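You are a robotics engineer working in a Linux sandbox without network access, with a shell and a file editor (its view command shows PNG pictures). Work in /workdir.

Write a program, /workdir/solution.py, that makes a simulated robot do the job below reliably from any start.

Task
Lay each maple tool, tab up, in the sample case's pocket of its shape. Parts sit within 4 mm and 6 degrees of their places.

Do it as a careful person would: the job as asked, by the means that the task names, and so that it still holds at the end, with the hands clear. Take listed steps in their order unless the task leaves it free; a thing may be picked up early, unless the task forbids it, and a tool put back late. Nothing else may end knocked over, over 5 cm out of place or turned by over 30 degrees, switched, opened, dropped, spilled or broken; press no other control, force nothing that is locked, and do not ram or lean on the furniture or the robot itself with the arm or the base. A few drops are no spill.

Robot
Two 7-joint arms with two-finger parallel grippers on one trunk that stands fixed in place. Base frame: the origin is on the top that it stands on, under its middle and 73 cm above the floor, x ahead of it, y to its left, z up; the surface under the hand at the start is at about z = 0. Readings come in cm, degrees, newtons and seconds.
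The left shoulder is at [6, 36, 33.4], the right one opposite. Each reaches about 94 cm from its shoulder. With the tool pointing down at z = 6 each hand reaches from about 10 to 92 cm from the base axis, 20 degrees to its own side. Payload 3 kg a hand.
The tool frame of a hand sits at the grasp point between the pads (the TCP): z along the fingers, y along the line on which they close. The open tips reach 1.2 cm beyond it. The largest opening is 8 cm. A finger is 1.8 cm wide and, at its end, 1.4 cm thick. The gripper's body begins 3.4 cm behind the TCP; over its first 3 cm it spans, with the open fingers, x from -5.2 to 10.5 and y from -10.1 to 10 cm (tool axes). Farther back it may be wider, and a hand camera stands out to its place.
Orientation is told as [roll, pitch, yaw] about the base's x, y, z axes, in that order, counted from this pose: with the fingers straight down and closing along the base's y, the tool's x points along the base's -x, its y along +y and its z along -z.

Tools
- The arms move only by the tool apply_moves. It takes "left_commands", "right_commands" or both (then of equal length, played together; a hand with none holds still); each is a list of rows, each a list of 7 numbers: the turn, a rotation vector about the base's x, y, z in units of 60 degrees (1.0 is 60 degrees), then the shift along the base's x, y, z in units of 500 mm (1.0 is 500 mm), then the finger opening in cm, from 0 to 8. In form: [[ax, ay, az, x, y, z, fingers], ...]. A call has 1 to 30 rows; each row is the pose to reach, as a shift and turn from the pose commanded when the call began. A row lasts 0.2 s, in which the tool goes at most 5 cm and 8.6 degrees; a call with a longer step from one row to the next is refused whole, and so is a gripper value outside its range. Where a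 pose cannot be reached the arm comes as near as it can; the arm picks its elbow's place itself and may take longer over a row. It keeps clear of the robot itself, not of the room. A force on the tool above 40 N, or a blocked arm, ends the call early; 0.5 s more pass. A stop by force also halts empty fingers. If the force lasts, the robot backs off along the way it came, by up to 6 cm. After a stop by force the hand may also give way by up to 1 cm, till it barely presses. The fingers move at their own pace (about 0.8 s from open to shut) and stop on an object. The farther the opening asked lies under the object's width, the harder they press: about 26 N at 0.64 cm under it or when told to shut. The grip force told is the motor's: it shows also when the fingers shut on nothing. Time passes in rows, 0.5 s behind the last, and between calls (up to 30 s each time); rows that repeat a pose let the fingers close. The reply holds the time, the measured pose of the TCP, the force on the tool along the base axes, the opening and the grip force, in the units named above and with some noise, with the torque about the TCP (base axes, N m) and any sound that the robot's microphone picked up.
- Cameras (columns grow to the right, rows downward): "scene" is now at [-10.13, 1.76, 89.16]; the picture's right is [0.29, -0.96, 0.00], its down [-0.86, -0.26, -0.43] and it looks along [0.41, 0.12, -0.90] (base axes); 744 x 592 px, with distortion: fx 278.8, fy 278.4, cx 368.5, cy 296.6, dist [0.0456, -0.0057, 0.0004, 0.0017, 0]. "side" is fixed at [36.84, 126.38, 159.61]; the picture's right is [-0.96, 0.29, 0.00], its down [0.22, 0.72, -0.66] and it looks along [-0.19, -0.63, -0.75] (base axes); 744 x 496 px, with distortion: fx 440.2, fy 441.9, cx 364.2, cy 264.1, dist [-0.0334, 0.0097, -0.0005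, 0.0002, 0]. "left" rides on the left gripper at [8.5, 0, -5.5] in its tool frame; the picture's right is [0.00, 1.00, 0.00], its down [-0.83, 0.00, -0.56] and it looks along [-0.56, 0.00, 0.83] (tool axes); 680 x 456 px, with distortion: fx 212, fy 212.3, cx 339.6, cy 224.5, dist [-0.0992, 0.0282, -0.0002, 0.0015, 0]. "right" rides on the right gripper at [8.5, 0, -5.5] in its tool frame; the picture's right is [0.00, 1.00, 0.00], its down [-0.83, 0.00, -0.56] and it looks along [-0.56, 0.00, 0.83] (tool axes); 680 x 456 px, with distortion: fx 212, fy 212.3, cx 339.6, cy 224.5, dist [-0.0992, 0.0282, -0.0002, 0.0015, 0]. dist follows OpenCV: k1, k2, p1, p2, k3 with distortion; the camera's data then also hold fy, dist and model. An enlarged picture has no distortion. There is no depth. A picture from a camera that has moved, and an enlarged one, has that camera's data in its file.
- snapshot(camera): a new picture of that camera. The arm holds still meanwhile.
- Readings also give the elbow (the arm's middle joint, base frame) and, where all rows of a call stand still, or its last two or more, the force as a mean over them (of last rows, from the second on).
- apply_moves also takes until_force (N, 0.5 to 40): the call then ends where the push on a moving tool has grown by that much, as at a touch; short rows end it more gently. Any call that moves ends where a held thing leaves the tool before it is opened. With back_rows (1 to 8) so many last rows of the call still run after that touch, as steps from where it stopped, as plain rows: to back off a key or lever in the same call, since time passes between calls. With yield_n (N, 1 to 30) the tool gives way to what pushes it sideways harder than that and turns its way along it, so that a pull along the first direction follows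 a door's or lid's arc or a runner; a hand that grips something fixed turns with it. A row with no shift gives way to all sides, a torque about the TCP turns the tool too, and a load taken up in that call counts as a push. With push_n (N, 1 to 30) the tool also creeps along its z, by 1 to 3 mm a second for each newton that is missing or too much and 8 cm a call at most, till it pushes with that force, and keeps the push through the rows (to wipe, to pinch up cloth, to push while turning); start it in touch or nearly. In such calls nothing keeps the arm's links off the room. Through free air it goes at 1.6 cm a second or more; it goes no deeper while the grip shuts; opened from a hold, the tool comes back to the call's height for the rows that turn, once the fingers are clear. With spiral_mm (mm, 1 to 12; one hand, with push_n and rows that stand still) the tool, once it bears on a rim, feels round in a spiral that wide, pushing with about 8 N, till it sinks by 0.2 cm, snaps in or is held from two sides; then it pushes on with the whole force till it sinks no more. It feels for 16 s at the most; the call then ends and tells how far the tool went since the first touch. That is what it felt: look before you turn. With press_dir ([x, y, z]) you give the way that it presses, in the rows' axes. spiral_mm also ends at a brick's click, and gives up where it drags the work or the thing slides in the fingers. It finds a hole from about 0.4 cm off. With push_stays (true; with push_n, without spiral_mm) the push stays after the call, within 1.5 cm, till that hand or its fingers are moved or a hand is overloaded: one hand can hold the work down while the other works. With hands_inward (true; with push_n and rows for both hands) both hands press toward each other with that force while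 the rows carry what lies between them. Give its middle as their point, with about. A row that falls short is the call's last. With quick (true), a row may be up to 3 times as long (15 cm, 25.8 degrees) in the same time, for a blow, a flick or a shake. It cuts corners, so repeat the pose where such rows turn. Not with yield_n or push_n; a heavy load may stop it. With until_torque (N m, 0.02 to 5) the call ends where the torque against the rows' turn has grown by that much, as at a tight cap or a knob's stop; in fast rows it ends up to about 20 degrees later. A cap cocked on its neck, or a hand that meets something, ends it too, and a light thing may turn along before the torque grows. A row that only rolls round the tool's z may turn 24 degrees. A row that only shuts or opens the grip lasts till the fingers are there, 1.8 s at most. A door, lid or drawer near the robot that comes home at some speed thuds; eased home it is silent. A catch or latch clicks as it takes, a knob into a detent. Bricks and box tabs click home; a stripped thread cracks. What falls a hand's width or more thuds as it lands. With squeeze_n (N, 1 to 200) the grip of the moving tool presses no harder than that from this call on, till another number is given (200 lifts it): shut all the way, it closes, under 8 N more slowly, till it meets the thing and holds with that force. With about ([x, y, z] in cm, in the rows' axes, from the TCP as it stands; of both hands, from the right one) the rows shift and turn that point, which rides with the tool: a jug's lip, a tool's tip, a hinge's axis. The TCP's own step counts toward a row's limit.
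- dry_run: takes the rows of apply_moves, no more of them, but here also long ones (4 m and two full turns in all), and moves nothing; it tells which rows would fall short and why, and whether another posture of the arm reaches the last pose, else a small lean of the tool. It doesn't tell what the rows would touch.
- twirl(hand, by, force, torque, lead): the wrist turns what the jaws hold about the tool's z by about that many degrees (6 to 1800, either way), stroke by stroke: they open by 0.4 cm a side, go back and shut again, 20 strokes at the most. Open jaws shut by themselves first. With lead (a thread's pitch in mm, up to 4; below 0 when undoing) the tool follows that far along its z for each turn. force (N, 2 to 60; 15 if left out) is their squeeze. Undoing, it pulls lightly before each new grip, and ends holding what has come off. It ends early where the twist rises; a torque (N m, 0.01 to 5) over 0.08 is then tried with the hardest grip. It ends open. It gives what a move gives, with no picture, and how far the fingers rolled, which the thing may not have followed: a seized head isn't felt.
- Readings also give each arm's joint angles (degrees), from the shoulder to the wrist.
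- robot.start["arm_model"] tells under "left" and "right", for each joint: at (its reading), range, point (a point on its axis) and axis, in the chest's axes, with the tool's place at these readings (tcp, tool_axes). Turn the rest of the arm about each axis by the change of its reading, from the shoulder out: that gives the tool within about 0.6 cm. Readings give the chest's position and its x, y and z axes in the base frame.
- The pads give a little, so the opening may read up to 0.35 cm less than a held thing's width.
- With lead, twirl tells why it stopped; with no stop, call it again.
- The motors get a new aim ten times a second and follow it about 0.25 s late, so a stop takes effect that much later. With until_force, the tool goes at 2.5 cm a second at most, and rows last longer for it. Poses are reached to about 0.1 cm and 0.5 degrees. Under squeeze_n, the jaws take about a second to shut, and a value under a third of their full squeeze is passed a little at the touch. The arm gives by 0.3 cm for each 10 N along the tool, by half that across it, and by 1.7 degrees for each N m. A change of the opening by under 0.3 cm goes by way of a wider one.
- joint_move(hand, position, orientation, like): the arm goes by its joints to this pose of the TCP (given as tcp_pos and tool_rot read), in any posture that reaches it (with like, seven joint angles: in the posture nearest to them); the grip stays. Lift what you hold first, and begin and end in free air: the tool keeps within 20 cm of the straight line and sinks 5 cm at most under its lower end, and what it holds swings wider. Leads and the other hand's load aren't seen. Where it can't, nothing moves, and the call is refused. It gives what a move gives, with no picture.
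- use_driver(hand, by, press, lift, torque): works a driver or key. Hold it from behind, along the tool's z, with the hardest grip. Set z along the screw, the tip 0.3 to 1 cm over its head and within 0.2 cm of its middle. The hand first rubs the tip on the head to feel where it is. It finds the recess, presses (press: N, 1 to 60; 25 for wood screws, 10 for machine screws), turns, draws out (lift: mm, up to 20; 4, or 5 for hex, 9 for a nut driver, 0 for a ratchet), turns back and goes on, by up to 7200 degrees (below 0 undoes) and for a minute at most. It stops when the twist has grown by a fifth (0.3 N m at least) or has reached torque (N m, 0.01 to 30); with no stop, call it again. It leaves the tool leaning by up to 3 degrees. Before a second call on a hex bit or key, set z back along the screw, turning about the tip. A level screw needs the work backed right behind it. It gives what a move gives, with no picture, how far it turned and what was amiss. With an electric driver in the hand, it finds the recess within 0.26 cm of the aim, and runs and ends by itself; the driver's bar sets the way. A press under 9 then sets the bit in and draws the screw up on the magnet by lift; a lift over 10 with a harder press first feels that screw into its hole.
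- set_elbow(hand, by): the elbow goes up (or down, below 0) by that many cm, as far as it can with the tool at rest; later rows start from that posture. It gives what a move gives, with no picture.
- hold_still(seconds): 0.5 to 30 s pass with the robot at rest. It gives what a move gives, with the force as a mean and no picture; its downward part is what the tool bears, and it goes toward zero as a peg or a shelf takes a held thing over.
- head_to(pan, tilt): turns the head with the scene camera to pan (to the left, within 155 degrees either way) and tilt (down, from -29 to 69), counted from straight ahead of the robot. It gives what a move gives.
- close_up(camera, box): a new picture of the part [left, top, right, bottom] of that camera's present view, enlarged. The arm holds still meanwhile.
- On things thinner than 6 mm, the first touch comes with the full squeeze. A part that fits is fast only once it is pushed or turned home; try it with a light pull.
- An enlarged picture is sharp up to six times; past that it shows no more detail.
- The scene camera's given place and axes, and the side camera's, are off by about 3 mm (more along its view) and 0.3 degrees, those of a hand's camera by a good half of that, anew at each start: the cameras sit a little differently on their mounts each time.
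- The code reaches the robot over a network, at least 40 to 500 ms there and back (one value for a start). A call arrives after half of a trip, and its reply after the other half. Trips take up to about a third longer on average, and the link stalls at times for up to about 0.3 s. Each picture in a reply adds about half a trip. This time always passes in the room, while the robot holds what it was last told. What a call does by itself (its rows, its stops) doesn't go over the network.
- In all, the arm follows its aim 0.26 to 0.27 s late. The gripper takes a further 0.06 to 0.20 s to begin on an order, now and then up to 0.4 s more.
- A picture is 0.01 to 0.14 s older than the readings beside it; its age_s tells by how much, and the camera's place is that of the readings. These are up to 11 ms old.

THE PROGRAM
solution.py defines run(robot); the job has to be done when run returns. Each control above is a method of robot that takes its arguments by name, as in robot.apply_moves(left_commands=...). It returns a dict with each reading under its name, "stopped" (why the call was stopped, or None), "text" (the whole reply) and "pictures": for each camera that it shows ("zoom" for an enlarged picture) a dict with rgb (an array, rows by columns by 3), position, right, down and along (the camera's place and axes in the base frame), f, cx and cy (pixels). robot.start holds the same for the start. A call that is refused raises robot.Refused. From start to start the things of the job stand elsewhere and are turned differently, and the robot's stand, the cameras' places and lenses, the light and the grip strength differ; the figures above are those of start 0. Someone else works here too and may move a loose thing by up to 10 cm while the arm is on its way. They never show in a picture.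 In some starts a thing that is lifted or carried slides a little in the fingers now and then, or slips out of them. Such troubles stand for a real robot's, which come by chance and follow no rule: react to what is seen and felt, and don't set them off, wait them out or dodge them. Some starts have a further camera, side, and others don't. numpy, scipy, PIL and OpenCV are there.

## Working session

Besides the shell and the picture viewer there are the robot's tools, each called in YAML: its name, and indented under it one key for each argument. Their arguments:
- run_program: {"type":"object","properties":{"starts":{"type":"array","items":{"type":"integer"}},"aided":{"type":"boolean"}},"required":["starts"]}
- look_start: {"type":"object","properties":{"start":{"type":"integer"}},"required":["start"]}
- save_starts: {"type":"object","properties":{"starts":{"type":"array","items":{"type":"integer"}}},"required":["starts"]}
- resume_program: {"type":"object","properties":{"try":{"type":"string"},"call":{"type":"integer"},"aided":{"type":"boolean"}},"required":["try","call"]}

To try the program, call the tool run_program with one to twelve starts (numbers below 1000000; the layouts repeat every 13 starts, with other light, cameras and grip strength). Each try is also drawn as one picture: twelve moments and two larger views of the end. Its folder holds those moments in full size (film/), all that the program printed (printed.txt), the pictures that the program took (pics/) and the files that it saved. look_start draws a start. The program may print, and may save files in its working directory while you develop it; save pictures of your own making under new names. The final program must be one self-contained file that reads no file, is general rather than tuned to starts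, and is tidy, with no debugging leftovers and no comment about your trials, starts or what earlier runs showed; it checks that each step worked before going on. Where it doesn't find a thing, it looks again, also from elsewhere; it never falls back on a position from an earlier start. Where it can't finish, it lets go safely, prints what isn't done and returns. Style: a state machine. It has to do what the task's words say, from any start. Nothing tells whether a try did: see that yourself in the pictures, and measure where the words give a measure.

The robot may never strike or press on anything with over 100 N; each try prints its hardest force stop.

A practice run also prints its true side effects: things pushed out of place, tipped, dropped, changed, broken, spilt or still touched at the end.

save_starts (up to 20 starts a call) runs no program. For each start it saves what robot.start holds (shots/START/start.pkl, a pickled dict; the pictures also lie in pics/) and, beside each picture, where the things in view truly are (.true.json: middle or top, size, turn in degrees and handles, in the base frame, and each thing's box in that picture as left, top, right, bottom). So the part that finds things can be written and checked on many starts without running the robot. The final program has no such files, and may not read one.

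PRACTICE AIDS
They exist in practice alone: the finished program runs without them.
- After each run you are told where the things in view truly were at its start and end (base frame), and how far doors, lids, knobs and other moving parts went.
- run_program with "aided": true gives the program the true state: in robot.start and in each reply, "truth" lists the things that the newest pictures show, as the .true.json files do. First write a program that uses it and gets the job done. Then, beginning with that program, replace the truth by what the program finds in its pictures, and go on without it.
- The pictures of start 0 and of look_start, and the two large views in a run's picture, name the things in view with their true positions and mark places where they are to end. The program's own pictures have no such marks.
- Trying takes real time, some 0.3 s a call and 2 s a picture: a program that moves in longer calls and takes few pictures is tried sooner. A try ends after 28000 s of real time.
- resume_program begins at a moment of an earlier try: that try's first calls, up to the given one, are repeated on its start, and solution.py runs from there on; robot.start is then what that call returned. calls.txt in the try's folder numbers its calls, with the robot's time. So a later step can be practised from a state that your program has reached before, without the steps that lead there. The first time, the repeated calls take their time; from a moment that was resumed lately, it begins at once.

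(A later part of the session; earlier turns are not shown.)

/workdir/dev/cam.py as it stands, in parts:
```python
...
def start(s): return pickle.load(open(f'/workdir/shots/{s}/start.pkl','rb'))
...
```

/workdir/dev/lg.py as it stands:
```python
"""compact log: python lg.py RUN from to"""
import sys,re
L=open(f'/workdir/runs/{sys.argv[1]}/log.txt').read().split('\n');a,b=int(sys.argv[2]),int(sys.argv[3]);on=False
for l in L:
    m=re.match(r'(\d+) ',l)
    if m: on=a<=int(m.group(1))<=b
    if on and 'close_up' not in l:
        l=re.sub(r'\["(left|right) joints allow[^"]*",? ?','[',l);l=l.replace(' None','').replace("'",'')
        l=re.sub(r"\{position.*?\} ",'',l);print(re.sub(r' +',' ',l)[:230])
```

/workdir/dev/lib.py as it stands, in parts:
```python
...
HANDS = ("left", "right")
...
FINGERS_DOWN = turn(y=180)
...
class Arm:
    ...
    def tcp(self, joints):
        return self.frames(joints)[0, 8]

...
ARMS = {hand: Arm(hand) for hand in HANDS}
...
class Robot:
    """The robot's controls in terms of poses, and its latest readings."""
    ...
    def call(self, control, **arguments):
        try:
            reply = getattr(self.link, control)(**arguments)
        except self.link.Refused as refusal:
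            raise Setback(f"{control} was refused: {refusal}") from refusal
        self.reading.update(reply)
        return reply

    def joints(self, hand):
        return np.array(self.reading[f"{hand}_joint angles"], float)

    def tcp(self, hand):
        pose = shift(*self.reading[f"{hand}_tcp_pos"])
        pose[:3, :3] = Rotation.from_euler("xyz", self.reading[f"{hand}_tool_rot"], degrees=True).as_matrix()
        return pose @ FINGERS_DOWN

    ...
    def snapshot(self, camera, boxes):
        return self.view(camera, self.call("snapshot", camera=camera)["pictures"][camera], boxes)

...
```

```bash
cd /workdir; grep -n "REFUSED" runs/024_start8/log.txt | cut -c1-330; grep -h "REFUSED" runs/0*/log.txt | wc -l;  grep -c "REFUSED" runs/0*/log.txt | grep -v ":0"; grep -E "^234 " runs/024_start8/log.txt | cut -c1-400; cd dev; python lg.py 024_start8 1085 1136 | cut -c1-220 | grep -v "joint_move"
```

```text
397:REFUSED joint_move right {'position': [35.4, -8.1, 29.1], 'orientation': [-10.9, 26.2, 174.4], 'like': [62.6, -32.6, -20.0, 162.2, -47.6, 30.7, -95.9]} it found no way there; nothing moved
398:REFUSED joint_move right {'position': [47.0, 2.1, 41.7], 'orientation': [-33.2, 52.6, -166.2], 'like': [72.8, -10.9, -43.8, 136.6, -77.1, -16.6, -99.9]} it found no way there; nothing moved
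399:REFUSED joint_move right {'position': [46.7, 2.5, 40.1], 'orientation': [-40.0, 44.3, 178.5], 'like': [56.9, -10.6, -25.1, 141.7, -58.8, -13.2, -101.6]} it found no way there; nothing moved
400:REFUSED joint_move right {'position': [56.4, -6.9, 49.4], 'orientation': [-56.6, 44.6, 149.6], 'like': [43.8, -14.0, -21.0, 138.8, -36.8, -14.2, -113.0]} it found no way there; nothing moved
50
runs/009_start9/log.txt:4
runs/012_start0/log.txt:1
runs/012_start2/log.txt:1
runs/013_start0/log.txt:4
runs/013_start4/log.txt:4
runs/014_start18/log.txt:6
runs/014_start21/log.txt:5
runs/014_start23/log.txt:14
runs/015_start18/log.txt:6
runs/015_start21/log.txt:1
runs/024_start8/log.txt:4
234 456.7 joint_move right {'position': [22.5, 8.9, 27.7], 'orientation': [-1.6, 41.1, -93.5], 'like': [86.5, -2.8, -36.1, 140.9, -106.9, -24.0, -101.7]} -> [22.51, 8.9, 27.74] [-1.9, 41.2, -93.7] [90.9, -2.8, -40.5, 140.6, -107.5, -24.0, -101.1] 0.75 [0.2, -0.5, -0.1]  
 # fit angle key view 309 FREE ag 0.96 seen 0.60 moved [ 0.01 0.13 -0.25 -0.48 7.14 -3.76] err [ 1.44 1.07 2.36 47.75 -93.24 14.39] tilt 105
 # fit angle key view 309 FREE ag 0.96 seen 0.60 moved [ 0.2 0.49 0.49 0.76 -14.59 3.68] err [ 1.44 1.07 2.36 47.69 -93.15 14.38] tilt 105
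 # fit angle key view 309 FREE ag 0.96 seen 0.59 moved [ -0.47 0.37 -0.33 -22.05 -0.4 5.15] err [ 1.44 1.07 2.36 47.83 -93.3 14.31] tilt 105
 # fit angle key view 309 FREE ag 0.76 seen 0.46 moved [-0.36 0.2 -0.54 -7.98 0.22 5.8 ] err [ 1.53 1.28 3.02 64.55 -118.08 18.91] tilt 105
 # NOTE angle key [27.74 -1.43 6.81] tilt 104 true tilt 105 dist 0.21
 # STATE choose 
 # PLAN angle key right w 3.4 gcost 8.7 slant 95 to [ 32.18 -29.54 0.25] tilt 104 > 30 skew 25 [ 69. -2. -3. 166. 40. 5. -11.] level cpu 4.5
 # STATE approach angle key
1093 2084.8 apply_moves right {rows: 2, last: [0.0, 0.0, 0.0, 0.0, 0.0, 0.0, 6.2]} -> [31.18, 4.97, 18.41] [11.6, -31.4, 162.3] [45.2, 13.6, 5.2, 123.4, 24.0, 68.9, -129.0] 6.19 [-0.3, 0.9, -0.5] []
 # fit angle key view 310 ag 0.92 seen 0.54 moved [-0.15 -0.01 -0. 0. 0. 0.74] err [ 1.29 1.06 2.36 48.37 -92.95 14.92] tilt 105
 # NOTE angle key [27.59 -1.44 6.81] tilt 104 true tilt 105 dist 0.19
 # STATE grasp angle key
dry right {rows: 22, last: [-16.09, 80.69, -60.94, 7.37, -25.25, -8.26, 6.2]} every row is in reach
1097 2091.5 apply_moves right {rows: 1, last: [-0.23, 0.19, 0.68, -0.11, 0.34, -1.61, 6.2]} -> [25.04, -3.82, 10.18] [9.2, -8.8, 36.5] [56.5, 2.2, 11.5, 163.3, 50.8, 3.7, -19.7] 6.19 [-0.4, 0.3, 0.1] []
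1098 2093.3 apply_moves right {rows: 5, last: [0.33, -0.4, 0.09, 0.03, 0.45, -2.3, 6.2], until_force: 6.0} -> [25.07, -3.47, 7.91] [9.4, -9.6, 36.6] [51.9, 9.4, 19.0, 158.2, 72.0, -0.5, -39.1] 6.19 [0.2, -0.3, -0.2] []
1099 2099.3 apply_moves right {rows: 2, last: [0.0, 0.0, 0.0, 0.0, 0.0, 0.0, 0.0]} -> [25.05, -3.43, 8.37] [10.0, -9.9, 36.7] [51.5, 8.2, 19.3, 158.5, 72.7, 0.2, -39.9] 2.03 [-2.7, -3.8, 10.6] []
1100 2101.4 apply_moves right {rows: 2, last: [0.0, 0.0, 0.0, 0.0, 0.0, 0.0, 6.2]} -> [25.06, -3.46, 8.37] [10.0, -9.8, 36.9] [51.4, 8.2, 19.3, 158.5, 72.4, 0.3, -39.9] 6.17 [0.2, 0.2, 0.2] []
1101 2103.0 apply_moves right {rows: 3, last: [-0.9, -0.07, -0.44, -0.01, -0.73, 3.42, 6.2]} -> [25.08, -4.25, 11.26] [8.4, -9.1, 36.4] [55.4, -1.1, 11.0, 165.6, 41.2, 4.5, -11.4] 6.17 [-0.7, 0.1, 0.2] []
 # SETBACK grasp the fingers did not get hold of the angle key
 # STATE recover angle key
 # STATE let_go angle key
1102 snapshot right {} -> 
 # missing [angle key] puzzles []
 # STATE survey 
1106 snapshot scene {} -> 
 # rim 1736 [32.51 0.01 0.01] -89.92 mount [ 0. 0. 0. -0. -0. 0.] 0.78
 # rim 362 [ 53.73 -40.97 -0. ] -86.52 mount [-0. -0. -0. 0. 0. -0.] 0.96
1109 snapshot scene {} -> 
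 # missing [angle key] puzzles [array([28.5, -4. , 5.8]), array([25.7, 0.6, 5.8])]
 # STATE choose 
 # STATE examine 
 # fit angle key view 320 FREE ag 0.98 seen 0.68 moved [ 0.06 -0.13 -0.21 -2.53 4.57 -2.95] err [ 1.42 0.83 2.3 34.9 -100.06 13.91] tilt 107
 # fit angle key view 320 FREE ag 0.98 seen 0.68 moved [ 0.24 -0.14 0.55 7.5 -15.97 2.53] err [ 1.42 0.83 2.29 34.8 -99.83 13.93] tilt 107
 # fit angle key view 320 FREE ag 0.97 seen 0.66 moved [ -0.05 -0.01 -0.82 -17.51 35.84 -3.48] err [ 1.42 0.84 2.32 35.17 -100.55 13.6 ] tilt 107
 # NOTE angle key [27.52 -1.17 6.74] tilt 105 true tilt 107 dist 0.09
 # STATE choose 
 # PLAN angle key left w 3.4 gcost 6.6 slant 70 to [ 38.47 -31.49 0.11] tilt 105 > 15 skew 12 [ 27. 17. 50. 142. -62. 56. -201.] level cpu 5.0
 # STATE approach angle key
1122 2148.9 apply_moves left {rows: 2, last: [0.0, 0.0, 0.0, 0.0, 0.0, 0.0, 5.68]} -> [14.23, 82.77, 39.98] [0.2, 0.2, 79.8] [-77.5, -14.9, -2.2, 124.9, -0.8, 70.2, 0.4] 5.61 [-0.6, -0.4, -0.8] []
 # fit angle key view 321 ag 0.89 seen 0.48 moved [ 0.33 0.13 0. 0. -0. 0.53] err [ 1.74 0.96 2.29 35.27 -99.69 14.3 ] tilt 107
 # NOTE angle key [27.84 -1.04 6.74] tilt 105 true tilt 107 dist 0.31
 # STATE grasp angle key
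dry left {rows: 22, last: [-99.91, 6.41, 76.87, 14.83, -27.64, -7.75, 5.68]} every row is in reach
1131 2169.5 apply_moves left {rows: 1, last: [-0.03, 0.32, 0.45, 1.0, 0.35, -1.44, 5.68]} -> [23.73, -2.87, 9.75] [-6.4, -34.8, 36.0] [25.7, 19.5, 48.9, 141.7, -65.5, 56.5, -198.8] 5.61 [-0.5, -0.3, 0.0] []
1132 2171.2 apply_moves left {rows: 5, last: [-0.06, -0.2, 0.23, 1.08, 0.29, -2.1, 5.68], until_force: 6.0} -> [24.46, -2.74, 8.77] [-6.4, -34.8, 36.1] [26.1, 21.5, 47.3, 141.1, -67.9, 56.5, -197.8] 5.61 [-0.8, -0.2, 1.1
1133 2172.5 apply_moves left {rows: 2, last: [0.0, 0.0, 0.0, 0.0, 0.0, 0.0, 5.68]} -> [24.45, -2.74, 8.76] [-6.4, -34.8, 36.1] [26.0, 21.5, 47.3, 141.1, -67.9, 56.5, -197.8] 5.67 [-0.4, -0.8, 0.9] []
1134 2173.9 apply_moves left {rows: 3, last: [-0.06, -0.2, 0.13, -1.26, -0.48, 2.49, 5.68]} -> [23.12, -3.22, 11.23] [-6.4, -34.8, 36.5] [25.2, 17.0, 50.8, 141.7, -61.8, 57.0, -200.7] 5.61 [-0.6, 0.4, -1.0] []
 # SETBACK grasp the fingers did not get hold of the angle key
 # STATE recover angle key
 # STATE let_go angle key
1135 snapshot left {} -> 
 # missing [angle key] puzzles [array([39.9, -1.3, 5.8])]
 # STATE survey 
```

```bash
cd /workdir; grep -n "456\.\|451\.\|464\." runs/024_start8/calls.txt | head; grep -E "^23[56] " runs/024_start8/log.txt | cut -c1-900; cat dev/exp.py; cat dev/drops.py; cat dev/ed.py
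```

```text
239:239 451.7 s apply_moves
240:240 456.7 s joint_move
241:241 464.3 s apply_moves
799:799 1451.0 s joint_move
235 464.3 apply_moves right {'rows': 22, 'last': [0.0, 0.0, 0.0, 0.0, 0.0, -8.77, 0.0], 'until_force': 3.0} -> [22.43, 8.84, 18.89] [-1.9, 41.1, -93.7] [83.0, 10.0, -31.4, 153.7, -58.7, -32.9, -150.1] 0.75 [0.0, -0.3, -0.8]  ["right joints allow a turn about the tool's z of: [280.0, -60.0]"]
236 467.3 apply_moves right {'rows': 21, 'last': [0.1, -0.01, -0.0, 0.08, 0.06, -8.29, 0.0], 'until_force': 3.0} -> [22.51, 8.91, 15.33] [-1.9, 41.1, -93.7] [41.7, 15.1, 13.5, 156.8, -37.7, -32.2, -174.1] 0.75 [0.6, 0.2, 0.2] stopped in row 11 (right hand): the force on the tool changed by as much as was asked; the commanded pose now lies on the row's line, as far along as the tool got ["right joints allow a turn about the tool's z of: [360.0, -30.0]", "stopped in row 11 (right hand): the force on the tool changed by as much as was asked; the commanded pose now lies on the row's line, as far along as the tool got"]
"""runs from a resumed moment"""
import devrun,pickle
from lib import *
def resumed(link,run,setup=None):
    link.start=dict(link.start);link.start['pictures']={h:link.snapshot(camera=h)['pictures'][h] for h in HANDS}
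    def s(J,l):
        M=pickle.load(open(f'/workdir/runs/{run}/mounts.pkl','rb'))
        for h in HANDS: J.robot.jaws[h]=round(J.robot.width(h),1)
        l.snapshot(camera='scene');J.scene.case=M.pop('case');J.robot.mounts.update(M);J.calibrated=True
        for sh in SHAPES:
            t=l.T.get('maple '+sh.name);seat=J.scene.seats(sh)[0]
            if t and abs(t['centre'][2]-6.4)<.15 and np.linalg.norm(seat[:2,3]-t['centre'][:2])<.5: J.scene.note(sh,seat,True)
        if setup: setup(J,l)
    devrun.go(link,setup=s)
if __name__=='__main__':
    import sys
    for run in sys.argv[1:]:
        O=pickle.load(open(f'/workdir/runs/{run}/out.pkl','rb'));M={o['hand']:o['mount'] for o in O};M['case']=O[-1]['case']
        pickle.dump(M,open(f'/workdir/runs/{run}/mounts.pkl','wb'))
"""dev hook: lets go of tools in mid-carry, to exercise the recovery"""
from lib import *
def setup(J,l,first=0,rough=True,seed=0,limit=2200):
    l.limit=limit;done=set(SHAPES[:first]);rng=np.random.default_rng(seed);carry=J.carry;R=J.robot
    def dropping():
        tr=J.transfer
        if tr.shape in done or tr.path is None or not tr.to_pocket: return carry()
        done.add(tr.shape);h=tr.hand;tools=tr.path@J.held
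        local=np.abs(place(inverse(J.scene.case),tools[:,:3,3]))[:,:2];near=np.flatnonzero((local<CASE_HALF+3).all(1)&(tools[:,2,3]>9))
        k=rng.choice(near) if rng.random()<.75 else rng.integers(8,30)
        R.move(h,tr.path[:k+1])
        if rough:
            up=raised(R.tcp(h),rng.uniform(2,6));goal=nudged(up,[0,0,0],rng.uniform(-1,1,3)*[45,45,0]);way=[up,*between(up,goal,6)]
            if R.space(h,J.scene.boxes()).room_along(R.joints(h),way,tr.load).min()>.5: R.move(h,way)
        R.set_jaws(h,tr.grasp.width+2);R.set_jaws(h,0);l.snapshot(camera='scene');t=l.T['maple '+tr.shape.name]
        l.note('DROP',tr.shape.name,place(inverse(J.scene.case),t['centre']).round(1),'tilt',t.get('tilt'))
        raise Setback('dev drop')
    dropping.__name__='carry';J.carry=dropping
def sub(p,a,b):
    p='/workdir/src/'+p;s=open(p).read();assert s.count(a)==1,(p,a,s.count(a));open(p,'w').write(s.replace(a,b))
def cut(p,a,b,new):
    p='/workdir/src/'+p;s=open(p).read();assert s.count(a)==1,(a,s.count(a));i=s.index(a);j=s.index(b,i) if b else len(s);open(p,'w').write(s[:i]+new+s[j:])
```

```bash
cd /workdir; grep -B1 "REFUSED" runs/015_start18/log.txt runs/015_start21/log.txt | sed -E 's/.*log.txt.//' | cut -c1-300 | head -24
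```

```text
410 743.9 joint_move right {'position': [0.2, -18.8, 7.9], 'orientation': [-2.9, 43.3, 153.4], 'like': [123.9, -0.5, 1.3, 169.4, -27.4, 53.0, -4.4]} -> [0.2, -18.72, 7.98] [-2.7, 43.1, 153.5] [114.2, -0.7, 10.9, 169.5, -27.2, 52.9, -4.8] 2.62 [0.3, -0.3, -1.1]  
REFUSED joint_move right {'position': [3.4, -21.7, 7.2], 'orientation': [-0.0, 50.0, 139.1], 'like': [119.4, 3.9, -2.1, 169.2, -19.8, 56.4, -3.2]} it found no way there; nothing moved
REFUSED joint_move right {'position': [3.4, -21.7, 7.2], 'orientation': [-0.0, 50.0, 139.1], 'like': [119.4, 3.9, -2.1, 169.2, -19.8, 56.4, -3.2]} it found no way there; nothing moved
REFUSED joint_move right {'position': [3.4, -21.7, 7.2], 'orientation': [-0.0, 50.0, 139.1], 'like': [119.4, 3.9, -2.1, 169.2, -19.8, 56.4, -3.2]} it found no way there; nothing moved
REFUSED joint_move right {'position': [3.4, -21.7, 7.2], 'orientation': [-0.0, 50.0, 139.1], 'like': [119.4, 3.9, -2.1, 169.2, -19.8, 56.4, -3.2]} it found no way there; nothing moved
--
434 805.7 joint_move right {'position': [-19.1, -30.5, 19.2], 'orientation': [8.3, 49.8, 166.9], 'like': [121.5, -4.0, 41.9, 147.0, 7.3, 86.3, -4.9]} -> [-19.07, -30.41, 19.1] [8.2, 49.9, 166.6] [123.1, -3.8, 40.2, 147.0, 7.1, 86.3, -4.5] 2.62 [0.3, -0.8, 0.6]  
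REFUSED joint_move right {'position': [3.4, -21.7, 7.2], 'orientation': [-0.0, 50.0, 139.1], 'like': [98.1, 4.2, 18.4, 169.1, -21.7, 57.0, -1.8]} it found no way there; nothing moved
REFUSED joint_move right {'position': [3.4, -21.7, 7.2], 'orientation': [-0.0, 50.0, 139.1], 'like': [98.1, 4.2, 18.4, 169.1, -21.7, 57.0, -1.8]} it found no way there; nothing moved
--
306 516.1 joint_move right {'position': [42.2, 39.5, 47.9], 'orientation': [17.3, -42.0, 36.2], 'like': [62.8, 31.9, 2.5, 69.5, -6.4, 34.0, 25.4]} -> [42.22, 39.53, 47.93] [17.1, -42.0, 36.4] [63.0, 31.9, 2.2, 69.4, -6.2, 34.2, 25.1] 5.31 [0.1, -0.5, -0.5]  
REFUSED joint_move right {'position': [45.4, 40.3, 67.6], 'orientation': [62.8, -33.5, -11.3], 'like': [58.6, 45.5, 11.2, 30.4, -10.6, 37.0, 55.8]} it found no way there; nothing moved
```

```bash
cd /workdir; cat > dev/x1.py <<'E'
import pickle
from lib import *
np.set_printoptions(precision=1,suppress=True,linewidth=170)
def go(link):
    link.start=dict(link.start);link.start['pictures']={h:link.snapshot(camera=h)['pictures'][h] for h in HANDS}
    R=Robot(link);h='right';arm=ARMS[h];R.jaws[h]=0;q0=R.joints(h);print(q0,R.reading['right_elbow'],R.joints('left'))
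    def jm(q,like=True):
        pose=arm.tcp(q);ang=Rotation.from_matrix((pose@FINGERS_DOWN)[:3,:3]).as_euler('xyz',degrees=True)
        try:
            R.call('joint_move',hand=h,position=pose[:3,3].tolist(),orientation=ang.tolist(),**({'like':list(q)} if like else {}));print('ok',q,R.joints(h));return True
        except Setback as e: print('no',q,e);return False
    g=np.array([56.9,-10.6,-25.1,141.7,-58.8,-13.2,-101.6])
    for s in (1,.5,.25,.1,.03):
        if jm(q0+(g-q0)*s): jm(q0);break
    for i in range(7):
        for d in (8,-8):
            q=q0.copy();q[i]+=d
            if jm(q): jm(q0)
E
cat > solution.py <<'E'
import sys; sys.path.insert(0,'/workdir/dev')
import x1
def run(link): x1.go(link)
E
```

```text
(no output)
```

resume_program:
  try: "024_start8"
  call: 240
  aided: true

```text
start 8: the program ran to its end; ended at 490 s after 33 calls; force stops 0; side effects: sample spanner is still touched; picture: runs/025_start8/film.png
truly, at the start (base frame, cm): maple open spanner middle [11.9, -21.5, 1.8], turned -78.0 degrees; maple mallet middle [21.7, 45.8, 1.8], turned 3.0 degrees; maple stubby driver middle [41.3, -47.3, 1.8], turned -53.0 degrees; maple tape measure middle [5.6, 23.0, 1.8], turned 4.0 degrees; maple pliers middle [38.6, -31.1, 1.8], turned -71.0 degrees; maple ring spanner middle [31.1, 28.5, 1.8], turned 85.0 degrees; maple plumb bob middle [42.3, 23.6, 1.8], turned -8.0 degrees; maple dusting brush middle [22.7, -25.8, 1.8], turned -124.0 degrees; maple magnifier middle [19.5, -50.6, 1.8], turned 78.0 degrees; maple clamp middle [45.7, 34.5, 1.8], turned 91.0 degrees; maple try square middle [48.6, 47.1, 1.8], turned 159.0 degrees; maple angle key middle [19.6, -36.9, 1.8], turned -63.0 degrees;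 maple pocket level middle [17.5, 24.1, 1.8], turned -35.0 degrees; sample case lid middle [51.9, 0.0, 18.5], turned to 102.0 degrees (shut 0.0, open 102.0); sample case middle [32.5, 0.0, 3.2], turned -90.0 degrees
truly, at the end (base frame, cm): maple open spanner middle [22.5, 9.6, 26.2], turned -94.0 degrees; maple mallet middle [33.0, 12.5, 6.4], turned -90.0 degrees; maple stubby driver middle [37.7, 9.8, 6.4], turned -90.0 degrees; maple tape measure middle [5.6, 23.0, 1.8], turned 4.0 degrees; maple pliers middle [38.6, -31.1, 1.8], turned -71.0 degrees; maple ring spanner middle [31.1, 28.5, 1.8], turned 85.0 degrees; maple plumb bob middle [42.3, 23.6, 1.8], turned -8.0 degrees; maple dusting brush middle [22.7, -25.8, 1.8], turned -124.0 degrees; maple magnifier middle [19.5, -50.6, 1.8], turned 78.0 degrees; maple clamp middle [45.7, 34.5, 1.8], turned 91.0 degrees; maple try square middle [48.6, 47.1, 1.8], turned 159.0 degrees; maple angle key middle [19.6, -36.9, 1.8], turned -63.0 degrees; maple pocket level middle [17.5, 24.1, 1.8], turned -35.0 degrees; sample case latch middle [17.9, 0.0, 3.7], turned to 125.0 degrees (shut 0.0, open 125.0); sample case middle [32.5, 0.0, 3.2], turned -90.0 degrees; sample case lid middle [51.9, 0.0, 18.5], turned to 102.0 degrees (shut 0.0, open 102.0)
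truly, parts that move: sample case lid turns from 0 (shut) to 102 (open) degrees: 102 at the start, 102 to 102 on the way, 102 at the end; sample case latch turns from 0 (shut) to 125 (open) degrees: 125 at the start, 125 to 125 on the way, 125 at the end
37.3  141.1 -106.3  -24.1 -102.6] [  83.9    4.9  -33.8  141.6 -105.3  -23.8 -103.8]
ok [  87.5   -2.8  -37.3  141.1 -106.3  -24.1 -102.6] [  82.8   -2.7  -32.6  141.2 -105.9  -24.2 -102.9]
ok [  87.5  -10.8  -37.3  141.1 -106.3  -24.1 -102.6] [  81.3   -9.9  -31.4  140.9 -105.5  -25.3 -102.4]
ok [  87.5   -2.8  -37.3  141.1 -106.3  -24.1 -102.6] [  80.7   -2.8  -30.6  141.4 -105.5  -24.2 -103.3]
ok [  87.5   -2.8  -29.3  141.1 -106.3  -24.1 -102.6] [  83.7   -2.8  -25.4  141.4 -105.7  -23.9 -103.1]
ok [  87.5   -2.8  -37.3  141.1 -106.3  -24.1 -102.6] [  78.6   -2.3  -28.6  141.  -105.8  -24.8 -102.9]
ok [  87.5   -2.8  -45.3  141.1 -106.3  -24.1 -102.6] [  73.6   -2.1  -31.7  141.  -105.4  -25.2 -103.2]
ok [  87.5   -2.8  -37.3  141.1 -106.3  -24.1 -102.6] [  76.7   -2.6  -26.5  141.2 -105.6  -24.4 -103.1]
ok [  87.5   -2.8  -37.3  149.1 -106.3  -24.1 -102.6] [  76.    -2.6  -25.8  149.2 -105.9  -24.5 -103. ]
ok [  87.5   -2.8  -37.3  141.1 -106.3  -24.1 -102.6] [  75.    -2.1  -25.1  140.9 -105.5  -25.2 -103.2]
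ok [  87.5   -2.8  -37.3  133.1 -106.3  -24.1 -102.6] [  74.1   -2.3  -24.3  133.1 -105.4  -24.9 -103.4]
ok [  87.5   -2.8  -37.3  141.1 -106.3  -24.1 -102.6] [  73.4   -2.6  -23.4  141.3 -105.5  -24.6 -103. ]
ok [  87.5   -2.8  -37.3  141.1  -98.3  -24.1 -102.6] [  73.5   -2.6  -23.4  141.6  -96.8  -24.6 -103.8]
ok [  87.5   -2.8  -37.3  141.1 -106.3  -24.1 -102.6] [  72.9   -2.4  -23.   141.2 -105.4  -24.8 -103.2]
ok [  87.5   -2.8  -37.3  141.1 -114.3  -24.1 -102.6] [  72.4   -2.5  -22.4  141.4 -112.8  -24.7 -103.8]
ok [  87.5   -2.8  -37.3  141.1 -106.3  -24.1 -102.6] [  72.4   -2.5  -22.5  141.6 -104.8  -24.7 -103.9]
ok [  87.5   -2.8  -37.3  141.1 -106.3  -16.1 -102.6] [  72.    -2.8  -22.3  142.6 -101.3  -16.6 -108. ]
ok [  87.5   -2.8  -37.3  141.1 -106.3  -24.1 -102.6] [  71.5   -2.3  -21.5  141.1 -105.6  -24.9 -103.1]
ok [  87.5   -2.8  -37.3  141.1 -106.3  -32.1 -102.6] [  71.3   -2.5  -21.2  141.3 -105.5  -32.6 -103. ]
ok [  87.5   -2.8  -37.3  141.1 -106.3  -24.1 -102.6] [  70.8   -2.6  -20.8  141.6 -104.8  -24.6 -103.9]
ok [  87.5   -2.8  -37.3  141.1 -106.3  -24.1  -94.6] [  88.7   -2.9  -38.5  141.1 -106.3  -24.   -94.7]
ok [  87.5   -2.8  -37.3  141.1 -106.3  -24.1 -102.6] [  88.7   -2.9  -38.4  141.3 -105.9  -23.8 -103. ]
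ok [  87.5   -2.8  -37.3  141.1 -106.3  -24.1 -110.6] [  88.5   -2.7  -38.5  141.2 -105.6  -24.4 -111.1]
ok [  87.5   -2.8  -37.3  141.1 -106.3  -24.1 -102.6] [  88.    -2.8  -37.8  141.3 -105.9  -24.  -103.2]
```

```bash
cd /workdir; head -8 runs/025_start8/printed.txt; grep -c "^no" runs/025_start8/printed.txt
```

```text
[  87.5   -2.8  -37.3  141.1 -106.3  -24.1 -102.6] [11.33, -30.96, 65.01] [-76.8 -14.9  -2.8 124.9  -0.8  70.1   0.9]
no [  56.9  -10.6  -25.1  141.7  -58.8  -13.2 -101.6] joint_move was refused: it found no way there; nothing moved
ok [  72.2   -6.7  -31.2  141.4  -82.5  -18.6 -102.1] [  70.3   -6.6  -29.3  141.2  -83.   -18.8 -101.3]
ok [  87.5   -2.8  -37.3  141.1 -106.3  -24.1 -102.6] [  72.7   -2.2  -22.8  141.2 -105.3  -25.1 -103.3]
ok [  95.5   -2.8  -37.3  141.1 -106.3  -24.1 -102.6] [  92.9   -2.6  -34.7  141.1 -106.2  -24.3 -102.4]
ok [  87.5   -2.8  -37.3  141.1 -106.3  -24.1 -102.6] [  87.6   -2.7  -37.4  141.2 -106.2  -24.2 -102.6]
ok [  79.5   -2.8  -37.3  141.1 -106.3  -24.1 -102.6] [  82.4   -2.5  -40.3  140.9 -106.4  -24.4 -102.7]
ok [  87.5   -2.8  -37.3  141.1 -106.3  -24.1 -102.6] [  85.3   -2.8  -34.9  141.  -106.8  -23.9 -101.9]
1
```

```bash
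cd /workdir/src; cat 10_shapes.py
```

```text
# ---------------------------------------------------------------- the tools and the case

BODY_HEIGHT, TAB_TOP, TAB_THICKNESS = 1.5, 3.5, 0.8
FOAM_TOP, POCKET_FLOOR, POCKET_PLAY = 5.75, 4.62, 0.18
POCKET_DEPTH = FOAM_TOP - POCKET_FLOOR
EDGE_SPACING, PLAN_SPACING = 0.2, 0.1


def arc(x, y, radius, first, last, pieces=None):
    pieces = pieces or int(abs(last - first) / 25) + 1
    angles = np.radians(np.linspace(first, last, pieces + 1))
    return list(zip(x + radius * np.cos(angles), y + radius * np.sin(angles)))


def ring(x, radius, pieces=16):
    return arc(x, 0, radius, 0, 360, pieces)[:-1]


def mirrored(half):
    """The whole outline for the half on the positive side of the x axis."""
    return half + [(x, -y) for x, y in half[::-1] if abs(y) > 1e-6]


def along_outline(loop, spacing):
    """Evenly spaced points on a closed outline, and its direction at each."""
    points, directions = [], []
    for a, b in zip(loop, np.roll(loop, -1, 0)):
        count = max(round(np.linalg.norm(b - a) / spacing), 1)
        points += [a + (b - a) * (k + 0.5) / count for k in range(count)]
        directions += [unit(b - a)] * count
    return np.array(points), np.array(directions)


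def inside_outlines(loops):
    """A grid of points within the first outline and outside the others."""
    mask = np.zeros((200, 200), np.uint8)
    cv2.fillPoly(mask, [np.round(loop[:, ::-1] / PLAN_SPACING + 100).astype(np.int32) for loop in loops], 1)
    return (np.argwhere(mask) - 100) * PLAN_SPACING


class Shape:
    """A tool: a flat body with an upright tab along its x axis. Its frame is under the middle of the body.

    Given in mm: its pocket's place in the case, its tab's middle and length, its outline (anticlockwise), its holes."""

    def __init__(self, name, pocket, tab, outline, holes=(), reversible=False):
        self.name = name
        self.seats = [shift(*np.divide(pocket, 10), POCKET_FLOOR) @ turn(z=spin) for spin in (0, 180)[:1 + reversible]]
        self.outline = np.array(outline) / 10
        self.tab = np.array([tab[0] / 10, tab[1] / 10, (BODY_HEIGHT + TAB_TOP) / 2])
        self.tab_size = np.array([tab[2] / 10, TAB_THICKNESS, TAB_TOP - BODY_HEIGHT])
        self.radius = float(np.linalg.norm(self.outline, axis=1).max())
        self.corners, self.faces, self.walls = np.zeros((0, 3)), [], np.zeros((0, 4), int)
        self.edge_points, self.edge_directions = np.zeros((0, 3)), np.zeros((0, 3))
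        self.add_prism([self.outline] + [np.array(hole) / 10 for hole in holes], (0.03, BODY_HEIGHT - 0.03))
        tab_outline = self.tab[:2] + np.array([(1, 1), (-1, 1), (-1, -1), (1, -1)]) * self.tab_size[:2] / 2
        self.add_prism([tab_outline], (BODY_HEIGHT, TAB_TOP - 0.03))
        self.spheres = np.array([(*point, 0.75, 0.7) for point in along_outline(self.outline, 0.1)[0][::14]])
        self.plan = inside_outlines([self.corners[loop, :2] for loop in self.faces[0]])
        volumes = len(self.plan) * PLAN_SPACING ** 2 * BODY_HEIGHT, self.tab_size.prod()
        self.balance = np.average([[*self.plan.mean(0), BODY_HEIGHT / 2], self.tab], 0, volumes)
        faces = [np.insert(self.plan[::23], 2, height, 1) for height in (0, BODY_HEIGHT)]
        self.skin = np.insert(np.vstack([self.edge_points[::3], *faces]), 3, 0, 1)

    def pocket_rim(self):
        """Points on the rim of its pocket, and the rim's direction there, in the case's frame."""
        points, directions = along_outline(self.outline, EDGE_SPACING)
        rim = points + POCKET_PLAY * directions[:, ::-1] * [1, -1]
        foam = rim + 0.2 * directions[:, ::-1] * [1, -1]
        clear = np.linalg.norm(foam[:, None] - points, axis=2).min(1) > POCKET_PLAY + 0.18
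        return np.c_[np.insert(rim + self.seats[0][:2, 3], 2, FOAM_TOP, 1), np.insert(directions, 2, 0, 1)][clear]

    def boxes(self, pose, margin=0.0):
        spans = [(np.r_[self.outline.min(0), 0], np.r_[self.outline.max(0), BODY_HEIGHT]),
                 (self.tab - self.tab_size / 2, self.tab + self.tab_size / 2)]
        return [Box(pose, low - margin, high + margin, brown=True) for low, high in spans]

    def sunk(self):
        """What shows of the tool when it lies in its pocket."""
        shape, outline = copy.deepcopy(self), cKDTree(along_outline(self.outline, 0.02)[0])
        for points in (shape.corners, shape.edge_points):
            outer = outline.query(points[:, :2])[0] < 0.03
            points[outer, 2] = np.maximum(points[outer, 2], POCKET_DEPTH - 0.35)
        return shape

    def grounded(self, pose):
        """The pose raised or lowered until the tool just touches the table."""
        if slant(pose) < 2:
            return shift(*pose[:2, 3]) @ turn(z=heading(pose))
        return raised(pose, -place(pose, self.corners)[:, 2].min())

    def resting(self, pose):
        """The pose that the tool topples into when it is let go on the table."""
        levers = self.corners - self.balance
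        agility = np.linalg.inv(np.sum(levers ** 2) * np.eye(3) - levers.T @ levers)
        for step in np.geomspace(1.5, 0.1, 600) if slant(pose) > 2 else ():
            foot = (levers @ pose[2, :3]).argmin()
            spin = turn(*step * unit(agility @ np.cross(levers[foot], pose[2, :3])))
            pose = pose @ shift(*self.corners[foot]) @ spin @ shift(*-self.corners[foot])
        return self.grounded(pose)

    def add_prism(self, loops, heights):
        faces = [[], []]
        for loop in loops:
            points, directions = along_outline(loop, EDGE_SPACING)
            for face, height in zip(faces, heights):
                face.append(len(self.corners) + np.arange(len(loop)))
                self.corners = np.vstack([self.corners, np.insert(loop, 2, height, 1)])
                self.add_edges(np.insert(points, 2, height, 1), np.insert(directions, 2, 0, 1))
            low, high = faces[0][-1], faces[1][-1]
            self.walls = np.vstack([self.walls, np.c_[low, np.roll(low, 1), np.roll(high, 1), high]])
            sides = unit(np.roll(loop, -1, 0) - loop)
            sharp = loop[(sides * np.roll(sides, 1, 0)).sum(1) < 0.75]
            uprights = np.array([(*corner, z) for corner in sharp for z in np.arange(heights[0] + 0.2, heights[1], 0.3)])
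            self.add_edges(uprights.reshape(-1, 3), np.tile(UP, (len(uprights), 1)))
        self.faces += faces

    def add_edges(self, points, directions):
        self.edge_points = np.vstack([self.edge_points, points])
        self.edge_directions = np.vstack([self.edge_directions, directions])


SHAPES = [
    Shape("stubby driver", (-98.2, 50.9), (-26, 0, 39.5), mirrored(
        [(65, 3.7), (56.5, 5.5), (44, 3.6), (2.5, 3.6)] + arc(-4.5, 5.5, 6.5, 10, 90) + arc(-57.5, 4.5, 7.5, 90, 180))),
    Shape("mallet", (89.9, 83.7), (12, 0, 39.5), mirrored(
        arc(63, 23, 4, 0, 90, 2) + arc(39, 23, 4, 90, 180, 2) + [(35, 7)] + arc(-63, 3, 4, 90, 180, 2))),
    Shape("open spanner", (-82.8, 92.8), (0, 0, 39.5), mirrored(
        [(58.5, 0), (62, 6), (76, 6.2)] + arc(63.3, 0, 14.3, 40, 150) + arc(-59.7, 0, 18.7, 22.5, 140)
        + [(-76, 8.8), (-57.5, 8.5), (-52.3, 0)])),
    Shape("ring spanner", (-99.1, 10.9), (0, 0, 39.5), mirrored(
        arc(51, 0, 11.5, 0, 148) + arc(-47, 0, 15.4, 23, 180)), [ring(-47, 9, 6), ring(51, 6.5, 6)]),
    Shape("pliers", (100, 19.8), (6, 0, 31), mirrored(
        [(63, 2.8), (31.5, 12.3), (15.8, 14.1), (0, 10.4), (-39.5, 21.4), (-63, 21), (-63, 12.2), (-42, 11.3),
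         (-17, 0)])),
    Shape("tape measure", (0.3, 30), (-3.6, 0, 26),
          arc(-4.5, 0, 21, 10, 265) + [(25.4, -21), (25.4, -16), (16.8, -15.5)]),
    Shape("magnifier", (-110.1, -39), (14.5, 0, 32.5), mirrored(
        arc(47, 3, 4, 0, 90, 2) + arc(-28, 0, 23, 18, 180)), [ring(-28, 16.5)]),
    Shape("plumb bob", (-3.5, -15.1), (-5.5, 0, 29), mirrored(
        [(36.4, 1.2), (10.4, 9.6), (-23, 9.6), (-26.5, 5.5), (-36.3, 4.7)])),
    Shape("clamp", (4.9, -60.9), (-7, 18.5, 35),
          arc(12.5, 16.5, 8.5, 0, 90) + arc(-26.5, 16.5, 8.5, 90, 180) + arc(-27, -15, 8, 180, 270)
          + [(-24, -23), (-24, 11.5), (9.5, 11.5), (9.5, -11), (-5, -11), (-5, -17), (9.5, -17), (10, -23),
             (16.5, -22.2), (20.5, -17), (29, -17), (29, -25), (35, -25), (35, -3.5), (29, -3.5), (29, -11),
             (21.3, -11)]),
    Shape("dusting brush", (105, -22.2), (-23, 0, 30), mirrored(
        [(55, 10.3), (33.5, 8.2), (18.4, 8.2), (8, 4.3), (-31.4, 6), (-55, 4.1)])),
    Shape("pocket level", (88.9, -89), (0, 0, 30), mirrored([(38, 10), (-38, 10)]),
          [ring(-27.5, 5.5, 12), ring(27.5, 5.5, 12)], reversible=True),
    Shape("angle key", (-105.3, -86.8), (1.7, 10, 34),
          [(41.4, 5), (31.5, 15.1)] + arc(-36.2, 9.9, 5.2, 90, 270, 6) + [(27.5, 4.7), (31, 1)]
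          + arc(36.2, -9.9, 5.2, 180, 360, 6)),
    Shape("try square", (107.9, -70), (13, 17, 39.5), [(50, 27), (-50, 27), (-50, 7), (31, 7), (31, -27), (50, -27)]),
]


# The case's frame is on the table under its middle: x runs along the hinge to the right, y toward the hinge.
CASE_HALF, CASE_HEIGHT, CASE_RIM = np.array([18.0, 13.1]), 6.4, 1.0
LID_HINGE = shift(0, 13.5, 6.5) @ turn(x=-12)
TABLE_LOW, TABLE_HIGH = np.array([-68.0, -40.0]), np.array([68.0, 45.0])

# The leaflet's frame is on the table under the middle of its board's lower edge, with y pointing away from the reader.
LEAFLET_BOARD, LEAFLET_HALF_WIDTH, LEAFLET_LENGTH, LEAFLET_DEPTH = turn(x=-29.5), 21.0, 30.5, 19.3


def case_boxes(case):
    """The foam, the latch, the four walls, the lid and its handle."""
    (x, y), rim = CASE_HALF, CASE_RIM
    base = [([-x, -y, 0], [x, y, FOAM_TOP]), ([-3, -y - 3.2, 0], [3, -y, 5.8]),
            ([-x, -y, 0], [x, rim - y, CASE_HEIGHT]), ([-x, y - rim, 0], [x, y + 1, CASE_HEIGHT]),
            ([-x, -y, 0], [rim - x, y, CASE_HEIGHT]), ([x - rim, -y, 0], [x, y, CASE_HEIGHT])]
    lid = [([-x, 0, 0], [x, 4.4, 26.8]), ([-5.8, 4.4, 11.6], [5.8, 8.2, 14.2])]
    return [Box(case, *span) for span in base] + [Box(case @ LID_HINGE, *span, brown=True) for span in lid]


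def leaflet_boxes(leaflet):
    """The board, the foot and the wedge between them."""
    half, board = LEAFLET_HALF_WIDTH, leaflet @ LEAFLET_BOARD
    return [Box(board, [-half, -0.1, 0], [half, 0.6, LEAFLET_LENGTH], brown=True),
            Box(leaflet, [-half, 0, 0], [half, LEAFLET_DEPTH, 0.6]),
            Box(board, [-14, 0, 0], [14, 7, 28]), Box(leaflet, [-14, 8, 0], [14, LEAFLET_DEPTH, 13])]


def leaflet_rim():
    """Points on the rim of the leaflet's board, and the rim's direction there."""
    half, length = LEAFLET_HALF_WIDTH, LEAFLET_LENGTH
    outline = along_outline(np.array([(-half, 0.2), (-half, length), (half, length), (half, 0.2)]), 0.4)
    return np.hstack([place(LEAFLET_BOARD, np.insert(part, 1, 0, 1)) for part in outline])
```

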